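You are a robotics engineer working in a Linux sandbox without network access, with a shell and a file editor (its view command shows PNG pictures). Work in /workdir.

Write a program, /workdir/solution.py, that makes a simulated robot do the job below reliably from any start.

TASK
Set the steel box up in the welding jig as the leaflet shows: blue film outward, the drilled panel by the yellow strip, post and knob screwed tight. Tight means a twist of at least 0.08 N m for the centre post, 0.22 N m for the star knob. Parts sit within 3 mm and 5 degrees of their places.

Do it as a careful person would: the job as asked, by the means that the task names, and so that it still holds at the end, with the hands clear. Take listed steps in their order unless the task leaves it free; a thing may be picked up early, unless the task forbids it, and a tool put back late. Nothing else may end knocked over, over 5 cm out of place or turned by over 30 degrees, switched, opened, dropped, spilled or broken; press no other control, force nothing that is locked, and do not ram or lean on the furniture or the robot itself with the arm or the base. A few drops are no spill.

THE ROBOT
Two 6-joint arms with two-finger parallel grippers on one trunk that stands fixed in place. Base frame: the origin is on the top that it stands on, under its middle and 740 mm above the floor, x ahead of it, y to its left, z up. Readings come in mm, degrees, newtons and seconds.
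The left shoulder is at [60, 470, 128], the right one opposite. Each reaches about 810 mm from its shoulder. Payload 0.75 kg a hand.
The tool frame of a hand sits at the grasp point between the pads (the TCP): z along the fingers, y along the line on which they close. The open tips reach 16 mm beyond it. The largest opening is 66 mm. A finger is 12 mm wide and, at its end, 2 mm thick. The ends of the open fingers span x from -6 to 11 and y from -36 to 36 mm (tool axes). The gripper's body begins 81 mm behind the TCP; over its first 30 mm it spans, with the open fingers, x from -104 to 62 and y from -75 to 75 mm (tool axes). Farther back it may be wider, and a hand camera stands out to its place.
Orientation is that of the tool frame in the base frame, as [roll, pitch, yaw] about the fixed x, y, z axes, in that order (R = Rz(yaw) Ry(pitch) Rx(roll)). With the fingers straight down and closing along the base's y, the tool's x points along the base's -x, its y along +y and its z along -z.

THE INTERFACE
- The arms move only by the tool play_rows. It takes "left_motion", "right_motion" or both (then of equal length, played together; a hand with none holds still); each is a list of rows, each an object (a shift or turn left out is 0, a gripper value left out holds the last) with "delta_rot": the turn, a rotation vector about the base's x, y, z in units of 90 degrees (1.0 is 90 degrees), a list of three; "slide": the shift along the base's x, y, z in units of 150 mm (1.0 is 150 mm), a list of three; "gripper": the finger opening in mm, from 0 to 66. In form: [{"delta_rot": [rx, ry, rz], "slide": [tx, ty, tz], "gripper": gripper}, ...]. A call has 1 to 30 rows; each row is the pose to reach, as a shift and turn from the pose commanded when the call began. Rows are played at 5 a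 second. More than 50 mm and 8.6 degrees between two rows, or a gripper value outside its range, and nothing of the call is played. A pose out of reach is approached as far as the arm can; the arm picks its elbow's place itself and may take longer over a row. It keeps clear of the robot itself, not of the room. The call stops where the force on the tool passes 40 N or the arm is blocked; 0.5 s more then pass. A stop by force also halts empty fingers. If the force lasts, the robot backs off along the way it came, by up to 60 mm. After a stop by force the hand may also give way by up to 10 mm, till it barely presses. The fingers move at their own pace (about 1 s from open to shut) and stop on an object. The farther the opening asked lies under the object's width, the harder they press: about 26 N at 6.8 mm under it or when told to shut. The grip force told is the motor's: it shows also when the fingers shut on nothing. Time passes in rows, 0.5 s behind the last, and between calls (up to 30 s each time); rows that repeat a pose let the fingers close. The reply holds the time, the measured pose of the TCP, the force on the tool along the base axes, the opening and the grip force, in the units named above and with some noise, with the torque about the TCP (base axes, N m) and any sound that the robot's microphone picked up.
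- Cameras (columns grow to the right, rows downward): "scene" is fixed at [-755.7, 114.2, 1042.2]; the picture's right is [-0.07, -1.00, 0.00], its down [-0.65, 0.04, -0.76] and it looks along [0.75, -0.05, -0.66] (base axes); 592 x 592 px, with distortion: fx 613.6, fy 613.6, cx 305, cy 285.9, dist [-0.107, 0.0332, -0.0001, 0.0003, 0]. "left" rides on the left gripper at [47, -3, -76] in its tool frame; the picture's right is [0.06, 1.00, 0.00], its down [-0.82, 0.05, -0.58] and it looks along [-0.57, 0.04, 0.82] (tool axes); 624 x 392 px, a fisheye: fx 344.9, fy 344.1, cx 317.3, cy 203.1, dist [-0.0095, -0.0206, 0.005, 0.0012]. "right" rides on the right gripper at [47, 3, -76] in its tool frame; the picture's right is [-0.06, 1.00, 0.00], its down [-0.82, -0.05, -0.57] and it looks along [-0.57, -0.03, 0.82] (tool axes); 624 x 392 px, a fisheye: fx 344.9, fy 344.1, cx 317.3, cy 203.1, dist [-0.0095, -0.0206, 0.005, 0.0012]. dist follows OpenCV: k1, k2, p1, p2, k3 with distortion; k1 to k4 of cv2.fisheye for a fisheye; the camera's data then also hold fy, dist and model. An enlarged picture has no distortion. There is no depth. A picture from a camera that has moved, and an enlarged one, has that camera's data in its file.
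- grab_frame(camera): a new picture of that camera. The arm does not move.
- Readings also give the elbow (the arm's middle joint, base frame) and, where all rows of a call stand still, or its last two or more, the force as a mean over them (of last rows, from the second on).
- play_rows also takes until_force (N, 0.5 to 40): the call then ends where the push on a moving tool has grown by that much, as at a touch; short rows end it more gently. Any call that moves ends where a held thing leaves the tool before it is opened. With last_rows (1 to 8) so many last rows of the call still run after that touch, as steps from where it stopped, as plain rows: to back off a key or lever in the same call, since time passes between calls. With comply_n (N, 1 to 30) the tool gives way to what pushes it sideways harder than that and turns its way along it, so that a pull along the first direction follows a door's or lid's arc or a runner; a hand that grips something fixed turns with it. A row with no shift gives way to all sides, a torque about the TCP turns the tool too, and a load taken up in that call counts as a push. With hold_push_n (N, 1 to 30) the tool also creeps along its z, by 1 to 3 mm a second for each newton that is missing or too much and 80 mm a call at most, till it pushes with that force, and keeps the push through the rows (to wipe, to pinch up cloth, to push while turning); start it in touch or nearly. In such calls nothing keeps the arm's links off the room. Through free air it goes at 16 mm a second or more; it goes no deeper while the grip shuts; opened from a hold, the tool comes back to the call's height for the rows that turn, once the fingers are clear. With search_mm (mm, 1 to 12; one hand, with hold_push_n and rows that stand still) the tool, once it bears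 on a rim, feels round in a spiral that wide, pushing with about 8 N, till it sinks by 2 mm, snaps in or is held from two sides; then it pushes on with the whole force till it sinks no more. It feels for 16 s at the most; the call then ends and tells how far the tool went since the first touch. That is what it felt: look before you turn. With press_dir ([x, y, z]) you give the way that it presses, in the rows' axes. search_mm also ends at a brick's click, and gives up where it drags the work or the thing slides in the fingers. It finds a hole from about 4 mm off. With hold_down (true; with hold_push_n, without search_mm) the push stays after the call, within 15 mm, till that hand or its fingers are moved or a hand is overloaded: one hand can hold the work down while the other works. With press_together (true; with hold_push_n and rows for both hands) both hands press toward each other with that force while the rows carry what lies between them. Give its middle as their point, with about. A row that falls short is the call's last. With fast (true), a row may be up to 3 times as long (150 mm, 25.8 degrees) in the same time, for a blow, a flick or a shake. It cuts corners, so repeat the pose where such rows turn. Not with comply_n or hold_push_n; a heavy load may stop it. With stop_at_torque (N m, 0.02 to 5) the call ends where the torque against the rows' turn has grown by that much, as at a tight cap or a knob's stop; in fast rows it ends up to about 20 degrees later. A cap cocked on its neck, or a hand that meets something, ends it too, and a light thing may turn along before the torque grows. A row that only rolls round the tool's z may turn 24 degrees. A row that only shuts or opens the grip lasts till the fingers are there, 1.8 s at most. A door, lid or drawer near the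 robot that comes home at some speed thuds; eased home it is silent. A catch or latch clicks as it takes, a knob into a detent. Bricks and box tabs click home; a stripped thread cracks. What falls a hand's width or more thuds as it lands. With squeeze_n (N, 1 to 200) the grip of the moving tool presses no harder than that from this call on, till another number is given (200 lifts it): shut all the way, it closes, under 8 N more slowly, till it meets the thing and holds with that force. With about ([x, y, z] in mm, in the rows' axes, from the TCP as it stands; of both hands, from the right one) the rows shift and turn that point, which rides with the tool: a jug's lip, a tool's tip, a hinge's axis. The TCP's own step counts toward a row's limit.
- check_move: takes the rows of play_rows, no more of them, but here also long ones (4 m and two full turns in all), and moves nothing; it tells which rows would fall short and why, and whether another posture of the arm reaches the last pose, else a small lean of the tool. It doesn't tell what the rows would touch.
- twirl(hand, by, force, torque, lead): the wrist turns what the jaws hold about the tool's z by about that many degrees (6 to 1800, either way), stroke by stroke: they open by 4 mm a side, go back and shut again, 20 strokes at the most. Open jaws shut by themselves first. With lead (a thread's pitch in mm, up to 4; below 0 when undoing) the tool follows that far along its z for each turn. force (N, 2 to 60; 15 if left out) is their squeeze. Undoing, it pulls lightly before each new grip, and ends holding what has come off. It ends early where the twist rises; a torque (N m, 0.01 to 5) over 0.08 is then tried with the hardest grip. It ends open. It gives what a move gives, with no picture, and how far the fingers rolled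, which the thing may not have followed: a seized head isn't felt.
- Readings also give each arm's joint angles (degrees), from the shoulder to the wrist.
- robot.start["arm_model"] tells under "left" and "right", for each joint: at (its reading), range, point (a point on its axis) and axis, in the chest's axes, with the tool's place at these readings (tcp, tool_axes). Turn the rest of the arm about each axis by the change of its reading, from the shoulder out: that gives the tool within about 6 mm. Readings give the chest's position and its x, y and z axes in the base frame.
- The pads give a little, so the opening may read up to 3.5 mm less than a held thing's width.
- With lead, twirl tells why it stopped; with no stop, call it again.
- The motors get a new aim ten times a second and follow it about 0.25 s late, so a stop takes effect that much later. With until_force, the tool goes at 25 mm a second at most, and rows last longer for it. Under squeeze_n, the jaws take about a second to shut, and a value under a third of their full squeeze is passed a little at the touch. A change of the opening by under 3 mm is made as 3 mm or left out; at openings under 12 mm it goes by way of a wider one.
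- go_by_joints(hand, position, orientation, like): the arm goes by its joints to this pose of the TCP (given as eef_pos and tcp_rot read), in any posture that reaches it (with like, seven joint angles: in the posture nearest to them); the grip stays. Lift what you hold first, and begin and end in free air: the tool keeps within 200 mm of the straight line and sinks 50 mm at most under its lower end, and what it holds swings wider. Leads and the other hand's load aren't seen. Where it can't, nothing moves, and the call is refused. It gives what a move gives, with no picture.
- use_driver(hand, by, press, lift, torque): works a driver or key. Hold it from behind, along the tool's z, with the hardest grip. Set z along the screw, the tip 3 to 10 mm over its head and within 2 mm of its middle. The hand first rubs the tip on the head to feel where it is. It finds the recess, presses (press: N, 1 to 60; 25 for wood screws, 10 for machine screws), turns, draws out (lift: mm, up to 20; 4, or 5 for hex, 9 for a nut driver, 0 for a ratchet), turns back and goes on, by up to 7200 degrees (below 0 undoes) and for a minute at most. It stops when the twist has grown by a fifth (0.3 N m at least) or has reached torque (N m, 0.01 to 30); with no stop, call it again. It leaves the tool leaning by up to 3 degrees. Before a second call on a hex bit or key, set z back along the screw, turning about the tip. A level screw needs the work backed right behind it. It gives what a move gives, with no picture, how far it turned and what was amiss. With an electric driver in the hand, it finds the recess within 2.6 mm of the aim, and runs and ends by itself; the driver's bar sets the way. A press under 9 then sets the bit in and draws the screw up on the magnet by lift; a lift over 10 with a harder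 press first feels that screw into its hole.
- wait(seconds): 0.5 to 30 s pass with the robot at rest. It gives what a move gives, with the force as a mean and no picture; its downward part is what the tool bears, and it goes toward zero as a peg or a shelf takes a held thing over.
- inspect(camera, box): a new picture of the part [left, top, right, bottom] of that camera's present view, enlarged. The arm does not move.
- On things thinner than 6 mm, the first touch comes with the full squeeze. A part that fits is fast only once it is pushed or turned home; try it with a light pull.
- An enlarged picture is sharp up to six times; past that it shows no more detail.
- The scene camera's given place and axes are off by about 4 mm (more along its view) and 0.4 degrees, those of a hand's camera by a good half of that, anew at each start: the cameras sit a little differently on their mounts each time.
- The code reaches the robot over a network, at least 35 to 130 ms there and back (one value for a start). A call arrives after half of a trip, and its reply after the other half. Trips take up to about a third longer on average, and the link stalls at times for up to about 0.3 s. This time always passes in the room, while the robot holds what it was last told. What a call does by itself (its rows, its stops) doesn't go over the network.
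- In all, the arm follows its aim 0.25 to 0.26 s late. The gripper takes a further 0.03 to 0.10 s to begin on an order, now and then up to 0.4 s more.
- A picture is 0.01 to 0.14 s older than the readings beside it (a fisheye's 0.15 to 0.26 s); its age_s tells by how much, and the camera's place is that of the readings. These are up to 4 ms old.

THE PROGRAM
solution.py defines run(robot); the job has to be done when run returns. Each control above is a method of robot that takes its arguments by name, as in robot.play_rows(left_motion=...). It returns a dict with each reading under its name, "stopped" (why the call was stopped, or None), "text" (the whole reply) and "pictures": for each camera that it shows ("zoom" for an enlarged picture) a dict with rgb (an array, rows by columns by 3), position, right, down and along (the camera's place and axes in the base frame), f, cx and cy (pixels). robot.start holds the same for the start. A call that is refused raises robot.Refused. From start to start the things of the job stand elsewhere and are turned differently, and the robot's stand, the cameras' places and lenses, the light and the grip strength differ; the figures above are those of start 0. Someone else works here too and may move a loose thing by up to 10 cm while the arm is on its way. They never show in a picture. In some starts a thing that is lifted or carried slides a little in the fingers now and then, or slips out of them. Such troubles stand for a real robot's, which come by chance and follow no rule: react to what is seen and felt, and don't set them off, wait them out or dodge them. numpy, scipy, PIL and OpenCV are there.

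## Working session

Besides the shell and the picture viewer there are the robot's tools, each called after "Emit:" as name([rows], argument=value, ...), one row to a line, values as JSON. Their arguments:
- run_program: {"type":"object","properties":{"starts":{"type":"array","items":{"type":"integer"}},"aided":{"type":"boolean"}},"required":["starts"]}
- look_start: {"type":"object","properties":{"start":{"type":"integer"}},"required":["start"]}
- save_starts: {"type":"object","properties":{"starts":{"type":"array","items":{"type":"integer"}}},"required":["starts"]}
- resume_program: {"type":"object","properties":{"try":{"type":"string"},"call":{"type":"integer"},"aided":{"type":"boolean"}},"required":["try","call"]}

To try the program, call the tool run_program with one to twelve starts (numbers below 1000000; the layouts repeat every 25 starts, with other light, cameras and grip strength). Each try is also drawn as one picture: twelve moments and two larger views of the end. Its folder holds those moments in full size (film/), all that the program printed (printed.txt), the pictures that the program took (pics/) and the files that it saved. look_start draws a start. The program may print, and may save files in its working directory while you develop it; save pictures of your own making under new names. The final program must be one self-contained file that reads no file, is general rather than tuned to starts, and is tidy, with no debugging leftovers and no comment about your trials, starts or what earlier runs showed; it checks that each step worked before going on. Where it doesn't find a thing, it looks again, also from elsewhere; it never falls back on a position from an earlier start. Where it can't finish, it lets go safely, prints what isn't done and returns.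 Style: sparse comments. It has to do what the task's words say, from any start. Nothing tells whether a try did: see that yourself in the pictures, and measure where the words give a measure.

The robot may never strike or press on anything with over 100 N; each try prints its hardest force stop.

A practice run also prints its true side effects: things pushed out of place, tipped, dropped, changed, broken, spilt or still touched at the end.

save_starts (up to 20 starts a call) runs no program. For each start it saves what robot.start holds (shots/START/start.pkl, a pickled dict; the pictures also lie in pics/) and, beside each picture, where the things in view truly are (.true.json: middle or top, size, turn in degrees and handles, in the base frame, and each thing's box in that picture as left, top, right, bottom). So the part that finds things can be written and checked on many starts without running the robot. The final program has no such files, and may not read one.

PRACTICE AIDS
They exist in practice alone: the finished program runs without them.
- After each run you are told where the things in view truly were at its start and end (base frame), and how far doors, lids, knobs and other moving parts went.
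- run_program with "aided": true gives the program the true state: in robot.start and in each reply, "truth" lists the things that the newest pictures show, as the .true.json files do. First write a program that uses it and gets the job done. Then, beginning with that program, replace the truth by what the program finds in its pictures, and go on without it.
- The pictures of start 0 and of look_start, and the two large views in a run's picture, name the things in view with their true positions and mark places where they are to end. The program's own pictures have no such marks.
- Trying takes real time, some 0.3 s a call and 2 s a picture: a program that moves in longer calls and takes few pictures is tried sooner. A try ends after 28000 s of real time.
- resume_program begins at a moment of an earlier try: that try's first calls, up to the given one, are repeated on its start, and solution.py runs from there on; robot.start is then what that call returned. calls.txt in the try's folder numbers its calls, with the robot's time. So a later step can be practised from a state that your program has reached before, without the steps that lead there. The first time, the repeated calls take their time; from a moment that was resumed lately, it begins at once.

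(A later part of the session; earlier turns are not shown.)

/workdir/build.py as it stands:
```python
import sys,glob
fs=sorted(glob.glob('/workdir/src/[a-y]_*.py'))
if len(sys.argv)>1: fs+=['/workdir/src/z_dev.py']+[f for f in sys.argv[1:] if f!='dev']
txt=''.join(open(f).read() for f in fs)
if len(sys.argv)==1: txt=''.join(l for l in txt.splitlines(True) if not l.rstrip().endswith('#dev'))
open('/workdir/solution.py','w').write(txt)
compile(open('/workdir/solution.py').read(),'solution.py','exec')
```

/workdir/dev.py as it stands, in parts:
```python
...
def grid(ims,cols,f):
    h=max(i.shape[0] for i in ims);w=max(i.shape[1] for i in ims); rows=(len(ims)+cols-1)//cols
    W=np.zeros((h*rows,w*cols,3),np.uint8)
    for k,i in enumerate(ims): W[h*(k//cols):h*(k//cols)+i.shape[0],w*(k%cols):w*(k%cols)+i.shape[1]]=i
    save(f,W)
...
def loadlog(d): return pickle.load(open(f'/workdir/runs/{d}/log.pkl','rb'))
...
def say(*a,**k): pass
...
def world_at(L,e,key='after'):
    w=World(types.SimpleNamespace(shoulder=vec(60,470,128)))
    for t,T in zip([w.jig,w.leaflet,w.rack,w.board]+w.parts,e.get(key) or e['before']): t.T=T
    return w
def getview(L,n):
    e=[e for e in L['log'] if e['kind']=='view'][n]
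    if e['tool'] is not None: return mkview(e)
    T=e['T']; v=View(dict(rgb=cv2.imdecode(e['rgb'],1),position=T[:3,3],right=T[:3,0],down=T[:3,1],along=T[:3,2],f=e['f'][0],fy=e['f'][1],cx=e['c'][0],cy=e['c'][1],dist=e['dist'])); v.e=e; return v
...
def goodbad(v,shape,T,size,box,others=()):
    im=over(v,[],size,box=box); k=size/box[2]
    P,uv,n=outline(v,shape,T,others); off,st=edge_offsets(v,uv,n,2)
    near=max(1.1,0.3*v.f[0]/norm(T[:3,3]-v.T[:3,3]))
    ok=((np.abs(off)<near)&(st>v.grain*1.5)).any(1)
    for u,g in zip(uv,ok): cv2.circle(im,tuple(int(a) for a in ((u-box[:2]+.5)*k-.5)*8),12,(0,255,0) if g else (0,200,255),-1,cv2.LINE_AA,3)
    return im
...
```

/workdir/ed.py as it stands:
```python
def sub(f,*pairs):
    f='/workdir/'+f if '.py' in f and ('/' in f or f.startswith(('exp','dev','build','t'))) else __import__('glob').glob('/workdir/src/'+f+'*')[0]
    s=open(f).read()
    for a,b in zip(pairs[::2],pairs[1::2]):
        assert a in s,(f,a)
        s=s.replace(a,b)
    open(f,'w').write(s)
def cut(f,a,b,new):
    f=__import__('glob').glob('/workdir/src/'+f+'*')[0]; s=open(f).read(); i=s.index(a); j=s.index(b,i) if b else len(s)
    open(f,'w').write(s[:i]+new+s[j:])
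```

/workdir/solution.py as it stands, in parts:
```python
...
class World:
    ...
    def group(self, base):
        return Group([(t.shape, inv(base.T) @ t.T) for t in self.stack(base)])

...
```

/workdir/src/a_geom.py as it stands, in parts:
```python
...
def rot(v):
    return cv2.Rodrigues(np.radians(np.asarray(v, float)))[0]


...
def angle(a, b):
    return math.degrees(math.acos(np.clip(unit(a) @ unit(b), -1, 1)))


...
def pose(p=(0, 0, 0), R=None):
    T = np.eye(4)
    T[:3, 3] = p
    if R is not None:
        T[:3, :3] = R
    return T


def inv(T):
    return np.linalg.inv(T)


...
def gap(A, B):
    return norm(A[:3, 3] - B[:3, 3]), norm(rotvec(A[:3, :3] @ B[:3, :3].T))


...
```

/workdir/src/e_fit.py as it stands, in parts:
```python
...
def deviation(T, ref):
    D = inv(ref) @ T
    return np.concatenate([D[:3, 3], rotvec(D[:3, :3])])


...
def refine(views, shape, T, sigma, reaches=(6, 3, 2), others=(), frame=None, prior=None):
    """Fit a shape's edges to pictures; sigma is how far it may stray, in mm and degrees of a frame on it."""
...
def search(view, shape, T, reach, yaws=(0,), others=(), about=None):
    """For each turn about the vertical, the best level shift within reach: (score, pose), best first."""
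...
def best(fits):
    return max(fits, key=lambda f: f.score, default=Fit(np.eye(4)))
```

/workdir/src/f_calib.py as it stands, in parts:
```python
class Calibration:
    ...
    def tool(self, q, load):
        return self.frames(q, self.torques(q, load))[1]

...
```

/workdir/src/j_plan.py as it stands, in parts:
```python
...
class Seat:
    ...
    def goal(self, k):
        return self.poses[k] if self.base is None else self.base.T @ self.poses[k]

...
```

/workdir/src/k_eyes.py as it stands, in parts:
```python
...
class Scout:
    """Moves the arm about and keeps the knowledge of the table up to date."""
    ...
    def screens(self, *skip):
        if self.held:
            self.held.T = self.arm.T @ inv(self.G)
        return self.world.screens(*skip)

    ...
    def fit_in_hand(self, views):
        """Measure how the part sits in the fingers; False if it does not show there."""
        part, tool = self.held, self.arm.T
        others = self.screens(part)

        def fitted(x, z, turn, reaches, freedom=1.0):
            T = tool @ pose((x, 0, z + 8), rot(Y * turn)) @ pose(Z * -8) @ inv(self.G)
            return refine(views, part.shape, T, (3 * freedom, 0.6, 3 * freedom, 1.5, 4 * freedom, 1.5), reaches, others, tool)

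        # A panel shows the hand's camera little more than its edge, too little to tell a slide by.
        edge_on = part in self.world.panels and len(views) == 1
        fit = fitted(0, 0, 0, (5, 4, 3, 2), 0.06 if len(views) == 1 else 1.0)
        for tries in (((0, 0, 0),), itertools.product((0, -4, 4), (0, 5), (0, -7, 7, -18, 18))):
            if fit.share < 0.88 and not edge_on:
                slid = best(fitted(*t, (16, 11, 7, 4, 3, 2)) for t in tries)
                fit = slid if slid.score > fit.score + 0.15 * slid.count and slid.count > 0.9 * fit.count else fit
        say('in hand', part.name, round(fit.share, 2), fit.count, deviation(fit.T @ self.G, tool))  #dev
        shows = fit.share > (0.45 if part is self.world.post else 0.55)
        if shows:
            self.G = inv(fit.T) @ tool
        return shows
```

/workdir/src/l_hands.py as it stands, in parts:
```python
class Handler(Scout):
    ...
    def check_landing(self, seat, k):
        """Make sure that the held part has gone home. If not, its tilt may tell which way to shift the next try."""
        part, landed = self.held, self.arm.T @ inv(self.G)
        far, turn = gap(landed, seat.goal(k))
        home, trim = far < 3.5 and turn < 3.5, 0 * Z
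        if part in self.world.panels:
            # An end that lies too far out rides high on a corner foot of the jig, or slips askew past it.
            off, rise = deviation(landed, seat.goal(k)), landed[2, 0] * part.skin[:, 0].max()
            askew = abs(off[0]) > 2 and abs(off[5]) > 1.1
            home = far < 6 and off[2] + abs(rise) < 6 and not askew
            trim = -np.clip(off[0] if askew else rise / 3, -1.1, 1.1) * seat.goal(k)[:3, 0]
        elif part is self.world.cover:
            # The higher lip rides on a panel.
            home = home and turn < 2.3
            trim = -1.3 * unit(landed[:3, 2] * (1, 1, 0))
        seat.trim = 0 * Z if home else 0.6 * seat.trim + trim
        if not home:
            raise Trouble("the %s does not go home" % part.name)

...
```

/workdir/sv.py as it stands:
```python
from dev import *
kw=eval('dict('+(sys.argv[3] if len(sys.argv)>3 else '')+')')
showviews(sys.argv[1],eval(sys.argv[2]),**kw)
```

```bash
cd /workdir; for s in 33 36; do echo; grep -B9 -A14 "washer was missed" runs/035_start$s/say.txt | cut -c1-150; done; grep -B12 -A12 "washer does not go" runs/035_start36/say.txt | cut -c1-150;  grep -B6 -A12 "no way to the place" runs/035_start42/say.txt | cut -c1-350
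```

```text
744 v99 check cover 0.78 463 [0.2 1.4 -0.1 0.4 0.0 0.6] loose 0.80 478 [0.4 1.7 0.4 0.5 -0.6 1.0]
744 v99 MOUNTED cover
744 v99 plan washer(614,647,4.4 t0 y-0) cost 3.0 width 30 opening 46 lean 7  [16.3 59.0 43.9 3.9 71.3 144.9]
744 v99 go 1
757 v100 review washer(614,647,4.4 t0 y-0) 0.64 82 [-0.5 0.3 0.7 -0.1 0.1 -0.0]
764 v100 creep 4.19 0.92 [-1.0 0.2 -4.1 -0.1 0.7 0.0]
765 v100 creep 2.07 0.50 [-0.9 0.6 -1.5 -0.2 0.5 -0.1]
770 v100 at grip [0.8 -0.1 0.4 -0.4 0.1 -0.1]
772 v100 gripped 0.00 [-0.4 0.3 -1.4 -0.2 0.4 -0.1]
773 v100 TROUBLE the washer was missed
773 v100 recover 46.40 False
776 v100 plan washer(614,647,5.1 t0 y-135) cost 3.0 width 30 opening 46 lean 7  [19.5 59.5 42.8 -4.4 72.4 -149.6]
776 v100 go 1
   TRUTH thrust washer [685.0 647.0 5.0] y122 t0
790 v101 review washer(614,647,5.1 t0 y-135) 0.00 0 [0.1 -0.1 -0.7 -0.0 0.0 -0.0]
790 v101 review peg board(555,442,4.8 t0 y22) 0.99 140 [0.1 -0.5 -0.6 -0.3 0.3 0.2]
790 v101 go 1
795 v102 go 1
799 v103 go 1
804 v104 found washer(629,252,12.8 t39 y11)
804 v104 plan washer(629,252,12.8 t39 y11) cost 3.7 width 30 opening 46 lean 13  [-19.8 59.7 42.4 -3.2 65.1 -161.7]
804 v104 go 1
812 v105 review washer(629,252,12.8 t39 y11) 0.08 9 [2.6 -2.0 -9.6 -28.4 -26.4 -3.7]
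812 v105 go 1

777 v99 check cover 0.81 356 [-0.5 0.5 -0.5 -0.2 -0.1 0.3] loose 0.79 348 [-0.4 0.6 -0.8 -0.3 -0.4 0.3]
777 v99 MOUNTED cover
777 v99 plan washer(783,301,4.4 t0 y-0) cost 7.6 width 30 opening 46 lean 52  [-12.8 71.1 35.9 -6.6 26.6 3.6]
777 v99 go 1
784 v100 review washer(783,301,4.4 t0 y-0) 0.94 147 [3.3 0.6 0.7 -0.1 -0.4 -0.0]
790 v100 creep -0.26 5.34 [-0.3 -0.1 -0.4 0.2 0.8 0.1]
791 v100 creep -0.09 8.40 [-0.5 -0.3 -0.8 0.1 1.1 0.1]
791 v100 at grip [-0.5 -0.3 -0.8 0.1 1.1 0.1]
793 v100 gripped 0.00 [-0.3 -0.3 -0.4 0.1 0.9 0.1]
794 v100 TROUBLE the washer was missed
794 v100 recover 46.60 False
798 v100 plan washer(787,301,5.1 t1 y-15) cost 7.9 width 30 opening 46 lean 53  [-16.9 73.6 30.8 28.7 32.9 -40.2]
798 v100 go 2
   TRUTH thrust washer [731.0 216.0 5.0] y105 t0
801 v101 review washer(787,301,5.1 t1 y-15) 0.00 0 [1.1 0.3 -0.6 0.0 -0.0 0.0]
801 v101 found washer(756,225,5.0 t0 y0)
801 v101 plan washer(756,225,5.0 t0 y0) cost 8.6 width 30 opening 46 lean 52  [-12.5 76.3 25.3 -44.4 44.4 54.5]
801 v101 go 3
806 v102 review washer(756,225,5.0 t0 y0) 0.97 152 [2.5 -7.3 0.4 -0.3 -0.0 0.0]
810 v102 creep 0.93 7.24 [1.3 -0.1 -1.8 1.7 0.7 0.8]
812 v102 creep 0.12 -0.13 [1.6 1.6 -4.2 -1.9 2.5 -2.7]
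817 v102 at grip [0.2 -0.4 -2.0 -0.1 0.2 0.3]
819 v102 gripped 28.80 [1.0 0.5 -1.6 0.2 -0.2 0.3]
820 v102 lifted [-0.3 0.7 -5.5 0.2 0.5 0.0] 28.80
825 v103 in hand washer 0.88 109 [-3.0 -0.1 -1.3 0.2 -2.1 -0.3]
830 v104 anchor 0.71 222 [-0.5 0.7 -0.1 -0.2 -0.2 0.3]
830 v104 in hand washer 0.88 108 [0.1 0.1 0.0 0.0 -0.0 -0.0]
835 v104 at gate 20 0 0 [0.3 -0.0 -0.8 0.6 -0.1 0.3]
836 v104 creep 0.57 0.82 [-0.2 -0.7 -0.4 0.3 -0.7 1.3]
837 v104 creep 0.22 2.59 [-0.0 0.1 0.1 0.3 -0.9 2.5]
839 v104 creep 2.45 6.04 [-0.2 -0.2 -2.2 0.4 -0.6 3.7]
840 v104 creep 2.68 4.15 [-0.2 -0.2 -2.2 0.5 -0.5 3.8]
841 v104 creep 2.34 4.24 [-0.2 -0.2 -2.1 0.5 -0.6 3.9]
842 v104 creep 2.64 4.90 [-0.2 -0.2 -2.1 0.6 -0.5 3.9]
844 v104 creep 2.62 5.28 [-0.3 -0.3 -1.9 0.2 -0.3 3.8]
844 v104 landed 0.90 [-0.3 0.3 1.0 -0.3 -0.2 -3.8]
844 v104 TROUBLE the washer does not go home
845 v104 recover 28.80 True
847 v105 in hand washer 0.89 110 [0.0 -0.3 0.0 0.0 -0.2 -0.1]
847 v105 go 1
849 v106 anchor 0.89 216 [-0.9 1.0 0.3 0.0 -0.1 0.0]
849 v106 in hand washer 0.92 114 [-0.1 0.2 0.1 -0.3 0.1 0.4]
854 v107 anchor 0.80 240 [-0.7 1.0 0.9 0.1 -0.1 -0.2]
854 v107 in hand washer 0.88 109 [-0.1 -0.0 0.1 0.1 -0.0 -0.1]
861 v107 at gate 20 0 0 [0.5 0.2 -0.6 0.1 -0.1 -0.1]
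862 v107 creep 3.28 7.40 [-1.0 0.6 -4.0 -0.3 0.0 0.5]
868 v108 anchor 0.83 251 [-1.0 0.7 0.6 0.2 -0.1 -0.2]
868 v108 in hand washer 0.85 105 [0.0 0.1 0.1 0.0 -0.0 -0.1]
872 v108 at gate 20 0 0 [-0.3 0.1 -0.2 -0.7 -0.8 0.7]
753 v92 creep 2.10 0.99 [0.2 0.4 -3.4 2.1 0.5 -0.5]
755 v92 creep -0.41 3.12 [1.0 -1.0 0.5 2.6 0.6 -0.4]
757 v92 at grip [-0.1 0.4 0.8 0.3 0.0 -0.0]
758 v92 gripped 23.10 [-0.0 0.2 0.8 0.3 0.0 -0.1]
760 v92 lifted [-0.4 -2.3 2.7 -0.2 0.0 -0.4] 23.10
760 v92 no way
760 v92 TROUBLE there is no way to the place of the cover
762 v92 recover 23.10 True
763 v93 in hand cover 0.88 228 [-0.0 -0.2 -0.5 -0.2 0.3 0.2]
763 v93 go 4
771 v94 anchor 0.96 47 [-0.4 -0.5 0.6 -0.0 0.0 0.0]
771 v94 in hand cover 0.79 204 [-0.0 -0.0 -0.2 -0.1 0.2 -0.3]
777 v95 anchor 0.94 75 [-0.5 -0.3 0.6 -0.0 0.0 -0.0]
777 v95 in hand cover 0.79 201 [0.1 0.1 -0.0 0.0 -0.0 0.0]
777 v95 at gate 42 0 0 [-0.3 0.2 0.5 -0.2 -0.3 0.0]
780 v95 creep 0.69 1.97 [0.8 -1.2 -1.4 0.2 0.0 -0.1]
785 v96 anchor 0.86 162 [-0.3 -0.2 -0.0 -0.1 0.2 -0.1]
785 v96 in hand cover 0.82 179 [0.0 -0.1 -0.1 0.0 0.0 0.1]
790 v96 at gate 8 0 0 [-0.3 0.4 -0.1 -0.2 -0.3 -0.1]
```

```bash
cd /workdir; sed -n '/post does not go home/,/MOUNTED centre/p' runs/035_start29/say.txt | cut -c1-150 | tail -n +9 | head -20; cat hv.py; python3 sv.py 035_start29 "[20,21,22,24]" "size=620,cols=2"
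```

```text
138 v24 at gate 7 0 0 [0.3 0.1 0.2 -0.2 -0.2 -0.2]
140 v24 creep 1.19 1.21 [-0.0 -0.5 -1.3 -0.9 -0.8 -0.1]
141 v24 creep 1.23 1.49 [-1.0 0.6 -1.8 -0.8 -0.7 -0.1]
141 v25 anchor 0.99 292 [0.4 0.5 0.0 0.0 -0.0 0.0]
141 v25 in hand centre post 0.56 180 [-0.0 -0.0 -0.0 0.2 0.0 0.0]
141 v25 landed 0.80 [-0.2 0.6 0.9 -1.3 0.1 0.1]
   TRUTH centre post [315.0 251.0 78.0] y-101 t0
146 v26 anchor 0.99 368 [0.2 0.0 0.1 0.0 0.0 0.0]
146 v26 check centre post 0.78 211 [-0.4 -0.1 0.2 -0.3 0.0 -0.0] loose 0.79 208 [-0.4 -0.2 1.7 -0.3 -0.2 0.0]
146 v26 MOUNTED centre post
from dev import *
ims=[]
for a in sys.argv[1:]:
    d,n=a.split(':'); d=d.replace('_','_start'); v,w,p=heldview(d,int(n))
    box=(0,0,592,592) if v.e['tool'] is None else (180,60,270,270) if p.radius<65 else (116,0,392,392)
    if v.e['tool'] is None: box=(0,0,v.w,v.h)
    ims.append(goodbad(v,p.shape,p.T,420,box,w.screens(p)))
grid(ims,3,'/tmp/a.png')
```

View /tmp/a.png

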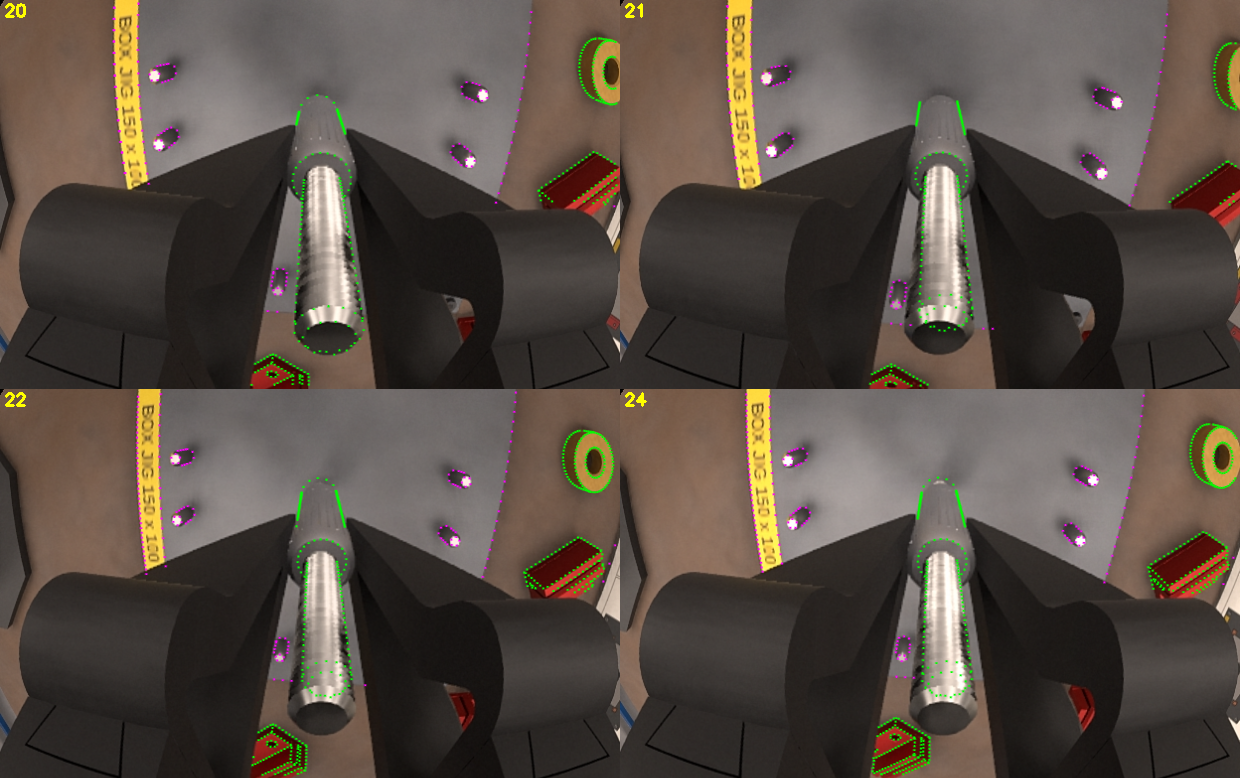

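```bash
cd /workdir; cat > t57.py <<'E'
from dev import *
def replay(run,n):
    L=loadlog(run); v=getview(L,n); w=world_at(L,v.e); part=w.parts[v.e['held']]; G=v.e['G']; tool=v.tool
    part.T=tool@inv(G); others=w.screens(part)
    def fitted(x,z,turn,reaches,freedom=1.0):
        T = tool @ pose((x, 0, z + 8), rot(Y * turn)) @ pose(Z * -8) @ inv(G)
        return refine([v], part.shape, T, (3 * freedom, 0.6, 3 * freedom, 1.5, 4 * freedom, 1.5), reaches, others, tool)
    ims=[]
    for a in [(0,0,0,(5,4,3,2),.06),(0,0,0,(16,11,7,4,3,2),.06),(0,0,0,(16,11,7,4,3,2),.25),(0,0,0,(16,11,7,4,3,2),1)]:
        f=fitted(*a); print(run,n,a,round(f.share,2),f.count,round(f.score),deviation(f.T@G,tool)); ims.append(goodbad(v,part.shape,f.T,300,(230,70,180,310),others))
    return ims
ims=replay('035_start29',21)
import subprocess
print(subprocess.getoutput('grep -B3 "post does not go" runs/034_start26/say.txt'))
n=int(subprocess.getoutput('grep "post does not go" runs/034_start26/say.txt').split()[1][1:])
ims+=replay('034_start26',n)
grid(ims,4,'/tmp/a.png')
E
python3 t57.py
```

```text
035_start29 21 (0, 0, 0, (5, 4, 3, 2), 0.06) 0.4 114 -60 [ 0.25  0.58 -0.15 -0.16 -0.09 -0.02]
035_start29 21 (0, 0, 0, (16, 11, 7, 4, 3, 2), 0.06) 0.41 116 -53 [ 0.3   0.57 -0.12 -0.14 -0.15 -0.02]
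035_start29 21 (0, 0, 0, (16, 11, 7, 4, 3, 2), 0.25) 0.43 116 -36 [ 1.16  0.51 -1.32 -0.15 -0.71 -0.02]
035_start29 21 (0, 0, 0, (16, 11, 7, 4, 3, 2), 1) 0.41 109 -47 [ 1.38  0.49 -1.62 -0.14 -0.86 -0.02]
122 v21 anchor 0.97 327 [-0.1 0.9 -0.5 0.0 -0.0 0.1]
122 v21 in hand centre post 0.80 83 [1.8 0.1 0.7 -1.2 2.3 -0.5]
122 v21 landed 0.30 [-4.6 0.6 0.5 0.0 2.2 0.9]
122 v21 TROUBLE the centre post does not go home
034_start26 21 (0, 0, 0, (5, 4, 3, 2), 0.06) 0.56 48 10 [-0.01 -0.34 -0.1   0.12 -0.13  0.05]
034_start26 21 (0, 0, 0, (16, 11, 7, 4, 3, 2), 0.06) 0.92 80 73 [-0.03 -0.16 -0.03 -0.86  0.12 -0.37]
034_start26 21 (0, 0, 0, (16, 11, 7, 4, 3, 2), 0.25) 0.78 80 58 [ 1.77  0.08  0.68 -1.12  2.15 -0.46]
034_start26 21 (0, 0, 0, (16, 11, 7, 4, 3, 2), 1) 0.8 83 62 [ 1.85  0.15  0.73 -1.18  2.26 -0.49]
```

View /tmp/a.png

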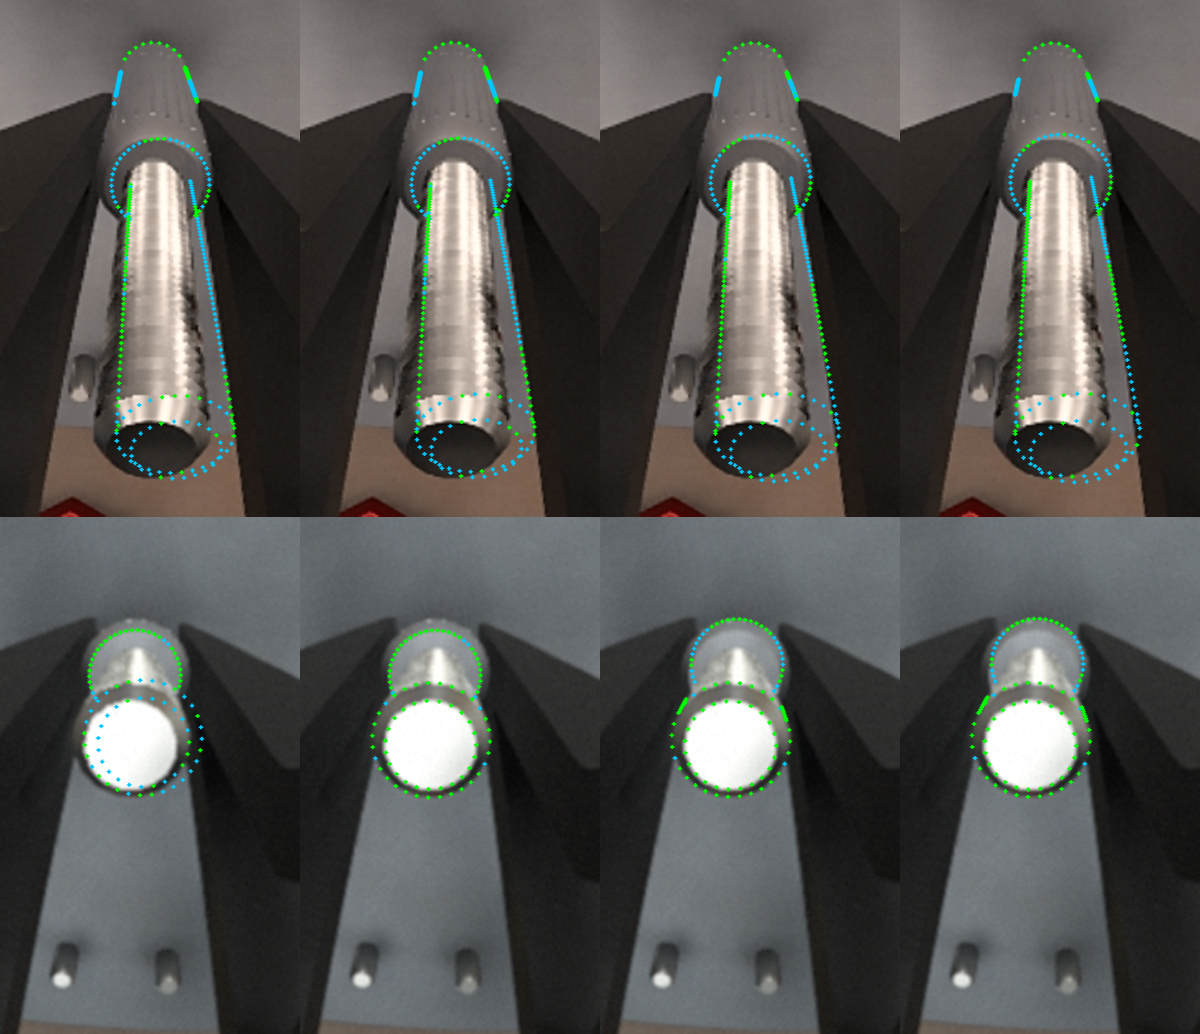

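```bash
cd /workdir; python3 - <<'E'
from ed import *
sub('k_eyes','''        def fitted(x, z, turn, reaches, freedom=1.0):
            T = tool @ pose((x, 0, z + 8), rot(Y * turn)) @ pose(Z * -8) @ inv(self.G)''','''        def fitted(x, z, turn, reaches, freedom=1.0, roll=0.0):
            T = tool @ pose((x, 0, z + 8), rot(Y * turn + X * roll)) @ pose(Z * -8) @ inv(self.G)''')
sub('k_eyes','''        fit = fitted(0, 0, 0, (5, 4, 3, 2), 0.06 if len(views) == 1 else 1.0)
''','''        rolls = (0, -0.8, 0.8, -1.6, 1.6) if part is self.world.post else (0,)
        fit = best(fitted(0, 0, 0, (5, 4, 3, 2), 0.06 if len(views) == 1 else 1.0, roll) for roll in rolls)
''')
sub('l_hands','''        far, turn = gap(landed, seat.goal(k))
''','''        far, turn = gap(landed, seat.goal(k))
        turn = turn if part.period >= 180 else angle(landed[:3, 2], Z)
''')
E
cat > t58.py <<'E'
from dev import *
import glob,re
def say(*a,**k): print(' '.join(str(np.round(x,2)) if not isinstance(x,str) else x for x in a))
import dev; dev.say=say
def replay(run,n):
    L=loadlog(run); v=getview(L,n); w=world_at(L,v.e); part=w.parts[v.e['held']]
    s=Scout.__new__(Scout); s.world=w; s.held=part; s.G=v.e['G']; s.arm=types.SimpleNamespace(T=v.tool)
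    print(run,n,end=' '); s.fit_in_hand([v])
replay('035_start29',21); replay('034_start26',21)
for f in sorted(glob.glob('runs/03[45]_start*/say.txt')):
    for l in open(f):
        m=re.match(r'\d+ v(\d+) in hand centre post (\S+) \d+ \[(.*)\]',l)
        if m and (float(m.group(2))<.66 or np.abs(np.array(m.group(3).split(),float)).max()>1.5): print('   was',l.strip()); replay(f[5:-8],int(m.group(1)))
E
python3 t58.py
```

```text
035_start29 21 in hand centre post 0.68 195 [ 0.06 -0.16 -0.02 -1.05 -0.05 -0.04]
034_start26 21 in hand centre post 0.92 80 [-0.02 -0.19 -0.03 -0.98  0.12 -0.08]
   was 123 v19 in hand centre post 0.63 107 [-5.7 -0.2 19.9 0.0 6.5 0.0]
034_start12 19 in hand centre post 0.63 107 [-5.7  -0.18 19.89  0.04  6.49  0.01]
   was 111 v19 in hand centre post 0.67 198 [-2.4 0.1 5.2 0.1 2.8 -0.1]
034_start14 19 in hand centre post 0.64 171 [ 0.45 -0.13  0.49 -0.46 -0.18 -0.21]
   was 122 v21 in hand centre post 0.64 191 [0.0 -0.1 0.0 0.1 -0.1 -0.1]
034_start14 21 in hand centre post 0.64 192 [ 0.01 -0.21  0.04 -0.4  -0.05 -0.81]
   was 108 v19 in hand centre post 0.83 259 [-0.7 -0.4 2.9 0.0 0.1 -0.0]
034_start25 19 in hand centre post 0.83 259 [-0.7  -0.42  2.93  0.    0.11 -0.  ]
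   was 116 v19 in hand centre post 0.93 80 [-0.2 -0.1 1.8 0.4 -0.1 0.2]
034_start26 19 in hand centre post 0.93 80 [-0.2  -0.05  1.84  0.4  -0.1   0.17]
   was 122 v21 in hand centre post 0.80 83 [1.8 0.1 0.7 -1.2 2.3 -0.5]
034_start26 21 in hand centre post 0.92 80 [-0.02 -0.19 -0.03 -0.98  0.12 -0.08]
   was 142 v25 in hand centre post 0.94 80 [-1.8 -0.1 -1.3 2.1 -4.2 0.8]
034_start26 25 in hand centre post 0.94 80 [-1.83 -0.13 -1.29  2.07 -4.17  0.84]
   was 118 v21 in hand centre post 0.77 246 [-0.0 -0.3 -0.0 -1.6 0.1 0.2]
034_start7 21 in hand centre post 0.77 247 [-0.01 -0.29 -0.02 -1.63  0.06  0.12]
   was 105 v19 in hand centre post 0.67 213 [-2.1 -0.3 3.0 -0.1 -3.2 0.0]
035_start27 19 in hand centre post 0.7 218 [ 0.13 -0.14  0.76 -0.38 -0.05  0.31]
   was 117 v20 in hand centre post 0.69 222 [1.3 0.1 -1.2 -0.3 4.0 0.1]
035_start27 20 in hand centre post 0.65 205 [-0.01 -0.04 -0.01  0.04  0.15 -0.18]
   was 118 v21 in hand centre post 0.58 169 [-3.3 0.3 9.7 0.2 5.4 0.0]
035_start29 21 in hand centre post 0.68 195 [ 0.06 -0.16 -0.02 -1.05 -0.05 -0.04]
   was 123 v22 in hand centre post 0.63 206 [-1.9 0.3 4.7 -0.1 -1.6 -0.0]
035_start29 22 in hand centre post 0.63 206 [-1.9   0.35  4.72 -0.09 -1.62 -0.01]
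   was 134 v24 in hand centre post 0.65 212 [0.2 0.1 0.0 0.1 0.2 0.0]
035_start29 24 in hand centre post 0.65 212 [0.21 0.08 0.04 0.12 0.18 0.01]
   was 141 v25 in hand centre post 0.56 180 [-0.0 -0.0 -0.0 0.2 0.0 0.0]
035_start29 25 in hand centre post 0.56 181 [ 0.05 -0.97 -0.2  -0.79 -0.15  0.07]
   was 108 v19 in hand centre post 0.75 199 [-0.1 -0.3 2.2 0.3 0.3 -0.1]
035_start31 19 in hand centre post 0.75 199 [-0.12 -0.29  2.23  0.26  0.32 -0.07]
   was 114 v20 in hand centre post 0.65 172 [0.0 0.0 0.0 -0.0 -0.0 0.0]
035_start31 20 in hand centre post 0.65 173 [ 0.02  0.04  0.03  0.02 -0.    0.21]
   was 110 v19 in hand centre post 0.50 145 [0.3 0.0 0.4 -0.1 0.0 0.0]
035_start34 19 in hand centre post 0.51 147 [ 0.33  0.03  0.38 -0.27 -0.   -0.31]
   was 121 v20 in hand centre post 0.47 136 [-0.2 -0.0 0.4 0.0 0.0 -0.0]
035_start34 20 in hand centre post 0.47 136 [-0.22 -0.01  0.38  0.05  0.03 -0.03]
   was 126 v21 in hand centre post 0.58 168 [-0.1 -0.3 0.4 -1.0 -0.0 0.6]
035_start34 21 in hand centre post 0.59 170 [-0.14 -0.33  0.39 -1.42 -0.03 -0.1 ]
   was 98 v19 in hand centre post 0.59 188 [-0.2 -0.1 1.0 -0.0 -0.0 0.0]
035_start38 19 in hand centre post 0.59 188 [-0.18 -0.09  0.96 -0.02 -0.02  0.  ]
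   was 104 v20 in hand centre post 0.60 190 [0.0 -0.0 0.0 0.1 0.1 -0.0]
035_start38 20 in hand centre post 0.6 191 [ 0.01 -0.05  0.03  0.11  0.06  0.22]
   was 108 v21 in hand centre post 0.64 205 [0.1 -0.2 -0.1 -1.3 -0.1 0.2]
035_start38 21 in hand centre post 0.64 205 [ 0.07 -0.22 -0.05 -1.27 -0.14  0.19]
   was 114 v19 in hand centre post 0.78 230 [-1.4 0.1 3.1 0.6 5.0 -0.3]
035_start40 19 in hand centre post 0.78 230 [-1.36  0.06  3.09  0.55  5.03 -0.32]
   was 119 v20 in hand centre post 0.64 187 [0.0 -0.0 0.0 -0.1 -0.1 0.1]
035_start40 20 in hand centre post 0.64 189 [-0.   -0.06  0.05 -0.34 -0.06 -0.33]
```

```bash
cd /workdir; python3 hv.py 034_12:19 035_34:19 035_34:20 035_40:19 035_38:19 035_27:19; grep -A14 "v19 in hand centre post" runs/034_start12/say.txt | cut -c1-140
```

```text
123 v19 in hand centre post 0.63 107 [-5.7 -0.2 19.9 0.0 6.5 0.0]
127 v20 anchor 0.96 333 [-0.3 0.2 -0.1 0.0 0.0 0.1]
127 v20 in hand centre post 0.69 121 [-0.0 -0.0 0.0 0.0 0.1 0.0]
127 v20 at gate 7 0 0 [0.1 -0.3 -1.1 -0.1 0.1 -0.1]
130 v20 creep 1.65 2.76 [-1.0 1.3 -1.7 -0.2 0.1 -0.0]
131 v20 creep -0.12 3.02 [0.2 -1.4 0.0 -1.1 -0.6 -0.2]
132 v20 creep 2.33 7.98 [0.1 -1.3 -2.0 -1.1 -0.6 -0.3]
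132 v21 anchor 0.96 326 [-0.1 0.4 0.0 0.0 0.0 0.0]
132 v21 in hand centre post 0.66 107 [0.1 -0.1 0.1 -0.7 -0.1 -0.2]
132 v21 landed 1.00 [-0.9 -0.3 0.7 -0.5 0.2 0.4]
   TRUTH centre post [315.0 251.0 78.0] y-101 t0
138 v22 anchor 0.94 352 [0.2 0.2 0.1 0.0 0.0 0.0]
138 v22 check centre post 0.62 65 [-0.3 0.2 0.1 -0.1 0.1 0.0] loose 0.71 66 [-2.8 1.1 -0.8 0.3 1.4 0.0]
138 v22 MOUNTED centre post
138 v22 go 2
```

View /tmp/a.png

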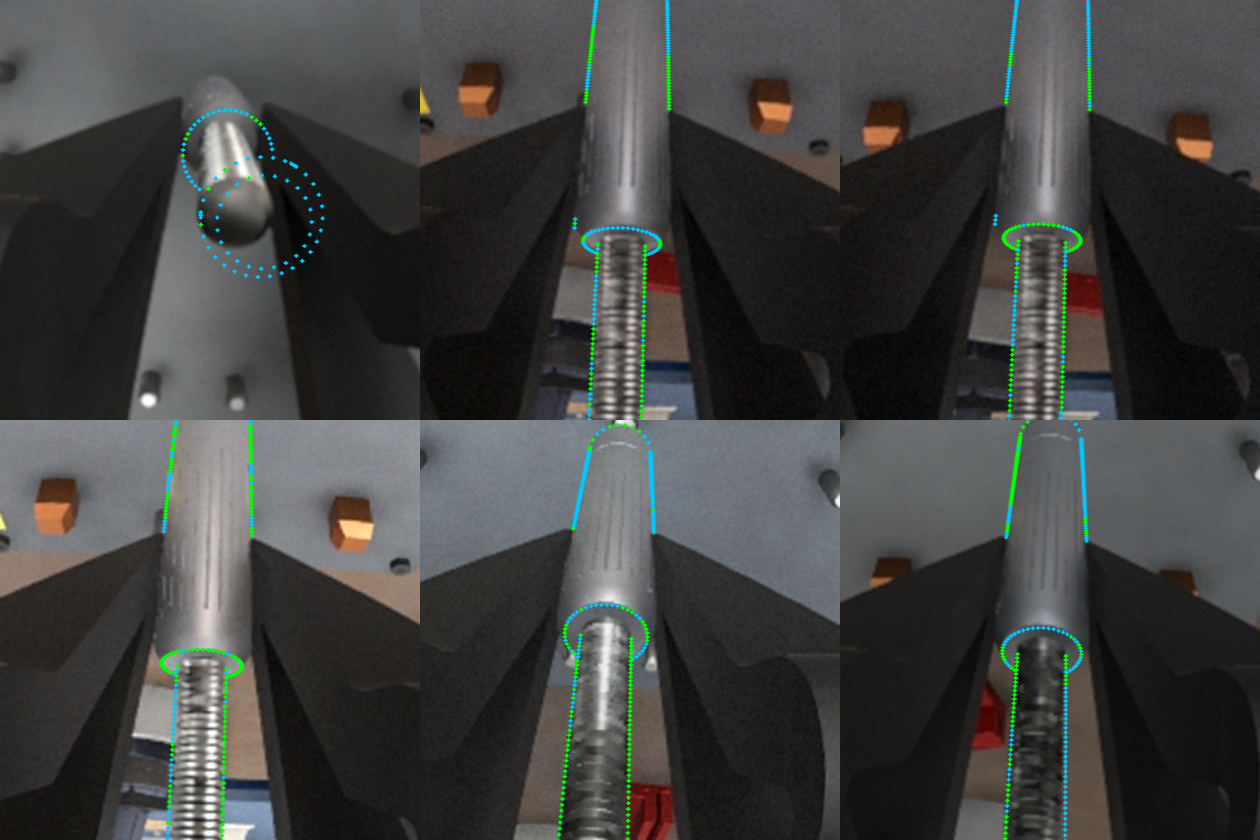

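```bash
cd /workdir; python3 - <<'E'
from ed import *
sub('k_eyes','(0.45 if part is self.world.post else 0.55)','(0.4 if part is self.world.post else 0.55)')
E
cat > t59.py <<'E'
import glob,re
for f in sorted(glob.glob('runs/0[2-9]*_start*/say.txt')):
    L=open(f).read().splitlines(); part=None; tg=0; lifted=False
    for l in L:
        m=re.search(r' plan ([a-z ]+)\(',l)
        if m: part=m.group(1)
        if ' gripped ' in l: tg=int(l.split()[0]); lifted=False
        if ' lifted ' in l: lifted=True
        if 'REPLY' in l and ('left the' in l or 'slip' in l or 'no longer' in l): print(f[5:-8],part,'dt',int(l.split()[0])-tg,'after lift' if lifted else 'in lift', l[10:110])
E
python3 t59.py; cat src/g_arm.py
```

```text
024_start2 purge ring dt 2 in lift PLY stopped in row 5 (left hand): the held thing left the tool; the commanded pose is now the measur
025_start0 drilled panel dt 1 in lift PLY stopped in row 5 (left hand): the held thing left the tool; the commanded pose is now the measur
025_start2 short panel dt 1 in lift REPLY stopped in row 5 (left hand): the held thing left the tool; the commanded pose is now the meas
025_start2 short panel dt 2 in lift REPLY stopped in row 5 (left hand): the held thing left the tool; the commanded pose is now the meas
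026_start2 slotted block dt 5 after lift PLY stopped in row 7 (left hand): the held thing left the tool; the commanded pose is now the measur
027_start0 slotted block dt 5 after lift PLY stopped in row 12 (left hand): the held thing left the tool; the commanded pose is now the measu
028_start0 slotted block dt 7 after lift PLY stopped in row 24 (left hand): the held thing left the tool; the commanded pose is now the measu
028_start0 slotted block dt 3 after lift PLY stopped in row 6 (left hand): the held thing left the tool; the commanded pose is now the measur
028_start2 purge ring dt 1 in lift PLY stopped in row 5 (left hand): the held thing left the tool; the commanded pose is now the measur
028_start2 purge ring dt 1 in lift PLY stopped in row 5 (left hand): the held thing left the tool; the commanded pose is now the measur
028_start2 purge ring dt 2 in lift PLY stopped in row 5 (left hand): the held thing left the tool; the commanded pose is now the measur
030_start18 slotted block dt 4 after lift PLY stopped in row 5 (left hand): the held thing left the tool; the commanded pose is now the measur
030_start18 slotted block dt 9 after lift PLY stopped in row 3 (left hand): the held thing left the tool; the commanded pose is now the measur
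030_start6 slotted block dt 4 after lift PLY stopped in row 6 (left hand): the held thing left the tool; the commanded pose is now the measur
033_start12 slotted block dt 4 after lift PLY stopped in row 8 (left hand): the held thing left the tool; the commanded pose is now the measur
033_start12 short panel dt 1 in lift PLY stopped in row 5 (left hand): the held thing left the tool; the commanded pose is now the measur
033_start15 drilled panel dt 1 in lift PLY stopped in row 5 (left hand): the held thing left the tool; the commanded pose is now the measur
033_start19 slotted block dt 4 after lift PLY stopped in row 4 (left hand): the held thing left the tool; the commanded pose is now the measur
034_start12 purge ring dt 1 in lift PLY stopped in row 5 (left hand): the held thing left the tool; the commanded pose is now the measur
034_start12 slotted block dt 2 in lift PLY stopped in row 5 (left hand): the held thing left the tool; the commanded pose is now the measur
034_start25 cover dt 4 after lift PLY stopped in row 5 (left hand): the held thing left the tool; the commanded pose is now the measur
034_start30 slotted block dt 2 in lift PLY stopped in row 5 (left hand): the held thing left the tool; the commanded pose is now the measur
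034_start7 slotted block dt 4 after lift PLY stopped in row 5 (left hand): the held thing left the tool; the commanded pose is now the measur
035_start34 washer dt 7 after lift EPLY stopped in row 18 (left hand): the held thing left the tool; the commanded pose is now the meas
035_start38 slotted block dt 1 in lift PLY stopped in row 5 (left hand): the held thing left the tool; the commanded pose is now the measur
035_start42 slotted block dt 4 after lift PLY stopped in row 5 (left hand): the held thing left the tool; the commanded pose is now the measur


class Trouble(Exception):
    """A step did not work."""


class Arm:
    """One arm, steered in joint space with its droop and friction taken into account."""

    DROOP = vec(0, 0.16, 0.16, 0.75, 0.5, 0)
    BAND = vec(0.27, 0.19, 0.45, 0.08, 0.08, 0)
    SCATTER = vec(0.14, 0.16, 0.2, 0.1, 0.1, 0.1)
    LEEWAY = vec(0.15, 1, 1, 1.5, 1.5, 0.6)

    def __init__(self, robot, side):
        self.robot, self.side = robot, side
        self.shoulder = vec(*robot.start["arm_model"][side]["point"][0][:2], 0) + vec(*robot.start["chest position"])
        self.model = Calibration(self.shoulder)
        self.load, self.lens = 0.0, None
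        self.note(robot.start)
        self.guess_aim()

    def note(self, reply):
        self.reply = reply
        said = {k[len(self.side) + 1:]: v for k, v in reply.items() if k.startswith(self.side + "_")}
        self.read = pose(said["eef_pos"], Rotation.from_euler("xyz", said["tcp_rot"], degrees=True).as_matrix())
        self.angles, self.opening = said["joint angles"], said["opening"]
        self.force = said["force"] + Z * 9.81 * self.load
        self.twist = -float(self.read[:3, 2] @ said["moment"])
        self.q = backward(self.read, self.shoulder, clamp=True)

    def guess_aim(self):
        """Estimate the commanded pose, after a call that moved it by itself."""
        self.bias, self.way, self.goal = np.zeros(6), np.zeros(6), self.q
        self.aim, self.sure = self.command(self.q, 0), False

    def fix_aim(self):
        """In free air, give the robot a commanded pose that is known exactly."""
        if not self.sure:
            self.guess_aim()
            try:
                self.note(self.robot.go_by_joints(
                    hand=self.side, position=self.aim[:3, 3].tolist(), like=self.angles,
                    orientation=Rotation.from_matrix(self.aim[:3, :3]).as_euler("xyz", degrees=True).tolist()))
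                self.sure = not self.reply["stopped"]
            except self.robot.Refused:
                pass

    @property
    def T(self):
        return self.model.tool(self.q, self.load)

    def joints(self, T):
        q = self.model.joints(T, self.load)
        if slack(q) < -1.5:
            raise Trouble("a pose is out of reach")
        return q

    def command(self, q, way):
        band = self.BAND + vec(0, 0.075, 0, 0, 0, 0) * abs(self.model.torques(q, self.load))
        return forward(q - self.DROOP * self.model.torques(q, 1.4 * self.load) - self.bias + way * band, self.shoulder)

    def rows(self, aims):
        rows, last = [], 0 * Z
        for T in aims:
            turn = rotvec(T[:3, :3] @ self.aim[:3, :3].T)
            last = min(turn, turn - 360 * unit(turn), key=lambda r: norm(r - last))
            rows.append({"slide": ((T[:3, 3] - self.aim[:3, 3]) / 150).tolist(), "delta_rot": (last / 90).tolist()})
        return rows

    def send(self, aims, grip=None, **options):
        """Play commanded poses; False if the robot stopped them."""
        steps, last = [], self.aim
        for T in aims:
            far, turn = gap(T, last)
            n = max(1, math.ceil(far / 49), math.ceil(turn / 8.5))
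            steps += [blend(last, T, (i + 1) / n) for i in range(n)]
            last = T
        for i in range(0, len(steps), 30):
            rows = self.rows(steps[i:i + 30])
            if grip is not None:
                for row in rows:
                    row["gripper"] = float(np.clip(grip, 0, 66))
            try:
                self.note(self.robot.play_rows(**{self.side + "_motion": rows}, **options))
            except self.robot.Refused as refusal:
                say('REFUSED', refusal, loud=True)  #dev
                return False
            self.aim = steps[i + len(rows) - 1]
            if self.reply["stopped"] or "out of reach" in self.reply["text"]:
                self.guess_aim()
                return False
        return True

    def allows(self, corners):
        """Whether the robot would go through these postures without meeting itself, even if folded a little more."""
        n, corners = 28 // len(corners), [q + (0, 0, 1.2 * (q[2] > 120), 0, 0, 0) for q in corners]
        path = [q for a, b in zip([self.q] + corners, corners) for q in np.linspace(a, b, n + 1)[1:]]
        rows = self.rows([self.command(q, 0) for q in path])
        try:
            text = self.robot.check_move(**{self.side + "_motion": rows})["text"]
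            if "fall short" in text: say('CHECK', text[:300], *corners)  #dev
            return "fall short" not in text
        except self.robot.Refused:
            return True

    def follow(self, path, grip=None, learn=0.0, exact=False, rest=1, **options):
        """Go through these readings, one a row; a share of what is missed corrects the later commands."""
        aims, last, start, before = [], self.goal, self.goal, self.q
        for q in path:
            self.way = np.where(np.abs(q - last) > 0.02, np.sign(q - last), self.way)
            aims.append(self.command(q, self.way))
            last = q
        # The robot passes over very small changes of the command; a slight roll makes it take them up.
        aims += [aims[-1] @ pose(R=rz(1.2))] * exact + aims[-1:] * rest
        self.goal = last
        if not self.send(aims, grip, **options):
            return False
        moved = (np.abs(last - start) > 0.02) | (np.abs(self.q - before) > 0.25) | (np.arange(6) > 2)
        # An almost straight elbow comes to rest anywhere, and its neighbours make up for it.
        miss = self.q - last
        miss += miss[2] * np.clip(1.5 - last[2] / 40, 0, 1) * vec(0, 0.5, -1, 0, 0.5 * math.cos(math.radians(last[3])), 0)
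        self.bias = np.clip(self.bias + learn * moved * miss, -self.LEEWAY, self.LEEWAY)
        return gap(self.read, forward(last, self.shoulder))[0] < 30

    def miss(self, T, point):
        now = self.T
        return np.concatenate([apply(T, point) - apply(now, point), rotvec(T[:3, :3] @ now[:3, :3].T)])

    def nudge(self, T, point, within, rows=1, free=True):
        """A small step toward a pose that stirs as few joints as will do, since each that moves adds scatter."""
        joints, now = self.model.frames(self.q, np.zeros(6))
        axes = np.array([R @ axis for (_, R), axis in zip(joints, AXES)])
        J = np.hstack([np.radians(np.cross(axes, apply(now, point) - [p for p, _ in joints])), axes]).T
        J, miss = J / vec(*within)[:, None], self.miss(T, point) / within
        options = []
        for k in range(56, 64):
            stirred = k >> np.arange(6) & 1
            used = J * stirred
            step = np.linalg.solve(used.T @ used + 0.2 * np.eye(6), used.T @ miss)
            options.append((norm(miss - J @ step) ** 2 + norm(used * self.SCATTER) ** 2, k, step, stirred))
        step, stirred = min(options)[2:]
        self.way = np.sign(step)
        self.goal = np.where(stirred, self.q, np.clip(self.goal, self.q - 0.1, self.q + 0.1))
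        path = [self.goal + step * (i + 1) / rows for i in range(rows)]
        return self.follow(path, learn=0.5 * free, exact=rows == 1)

    def creep(self, T, point, within):
        """A short stroke toward a pose; False if something holds the point back."""
        start = apply(self.T, point)
        if not self.nudge(T, point, within, rows=2, free=False):
            raise Trouble("the arm was stopped")
        meant = apply(self.model.tool(self.goal, self.load), point)
        way = unit(meant - start)
        say('creep', (meant - apply(self.T, point)) @ way, -self.force @ way, self.miss(T, point))  #dev
        return (meant - apply(self.T, point)) @ way < 2.8 or -self.force @ way < 6.5

    def settle(self, T, point=0 * Z, within=(0.4, 0.4, 1.2, 0.8, 0.8, 0.6), tries=7):
        """Bring a point of the tool to its place within so many mm and degrees."""
        for k in range(tries):
            miss = np.abs(self.miss(T, point) / within)
            if max(norm(miss[:2]), miss.max()) < 1 + 0.1 * k:
                break
            far, turn = gap(self.T, T)
            if not (self.line(T) if far > 7 or turn > 1.5 else self.nudge(T, point, within)):
                raise Trouble("the arm was stopped")

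    def line(self, T, step=12.0, **options):
        start = self.T
        far, turn = gap(start, T)
        n = max(1, math.ceil(far / step), math.ceil(turn / 6))
        self.goal = self.q
        return self.follow([self.joints(blend(start, T, (i + 1) / n)) for i in range(n)], **options)

    def sweep(self, corners, grip=None, pace=1.0):
        """Go from corner to corner in joint space, easing in and out."""
        path, last = [], self.q
        for q in corners:
            poses = [forward(last + (q - last) * s, self.shoulder) for s in np.linspace(0, 1, 7)]
            rows = 6 * max(max(far / 44, turn / 8) for far, turn in map(gap, poses, poses[1:])) / pace
            if rows > 0.05:
                speed = np.concatenate([[0.4], np.ones(max(0, math.ceil(rows - 0.8))), [0.4]])
                path += [last + (q - last) * s for s in np.cumsum(speed) / speed.sum()]
            last = q
        self.goal, self.bias = self.q, self.bias * 0.7
        if not self.follow(path or [last], grip, rest=2):
            raise Trouble("the arm was stopped on its way")

    def grip(self, opening, squeeze=200):
        self.send([self.aim] * 3, opening, squeeze_n=squeeze)
        return self.opening

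    @property
    def rolled(self):
        return backward(self.aim, self.shoulder, clamp=True)[5]

    def roll(self, to, **options):
        """Turn the last joint alone; False if the robot stopped it."""
        turn = to - self.rolled
        n = math.ceil(abs(turn) / 8.4)
        self.goal = vec(*self.goal[:5], to)
        return self.send([self.aim @ pose(R=rz(turn * min(1, (i + 1) / n))) for i in range(n + 1)], **options)

    def mean_twist(self, count=3):
        """The torque with which the hand turns what it holds clockwise."""
        twists = []
        for _ in range(count):
            self.note(self.robot.wait(seconds=0.5))
            twists.append(self.twist)
        return float(np.mean(twists))

    def look(self, centre=None, radius=0.0):
        """A picture from the hand, enlarged round a ball if one is given."""
        if centre is None:
            view = View(self.robot.grab_frame(camera=self.side)["pictures"][self.side])
        else:
            wide = self.lens
            p = apply(inv(self.T @ self.model.camera(wide.given)), centre)
            half = float(np.clip(wide.f[0] * radius / norm(p), 52, 190))
            c = np.clip(wide.pixels(p), half, vec(wide.w, wide.h) - half - 1)
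            box = [int(v) for v in (*(c - half), *(c + half))]
            view = View(self.robot.inspect(camera=self.side, box=box)["pictures"]["zoom"])
        view.given = inv(self.read) @ view.T
        if self.lens:
            view.given[:3, 3] = self.lens.given[:3, 3]
        view.q, view.tool = self.q, self.T
        view.T = view.tool @ self.model.camera(view.given)
        view.mask_fingers(view.tool, self.opening + 1.2 * (self.load > 0))
        if centre is None:
            self.lens = view
        return view
```

```bash
cd /workdir; python3 build.py dev
```

```text
(no output)
```

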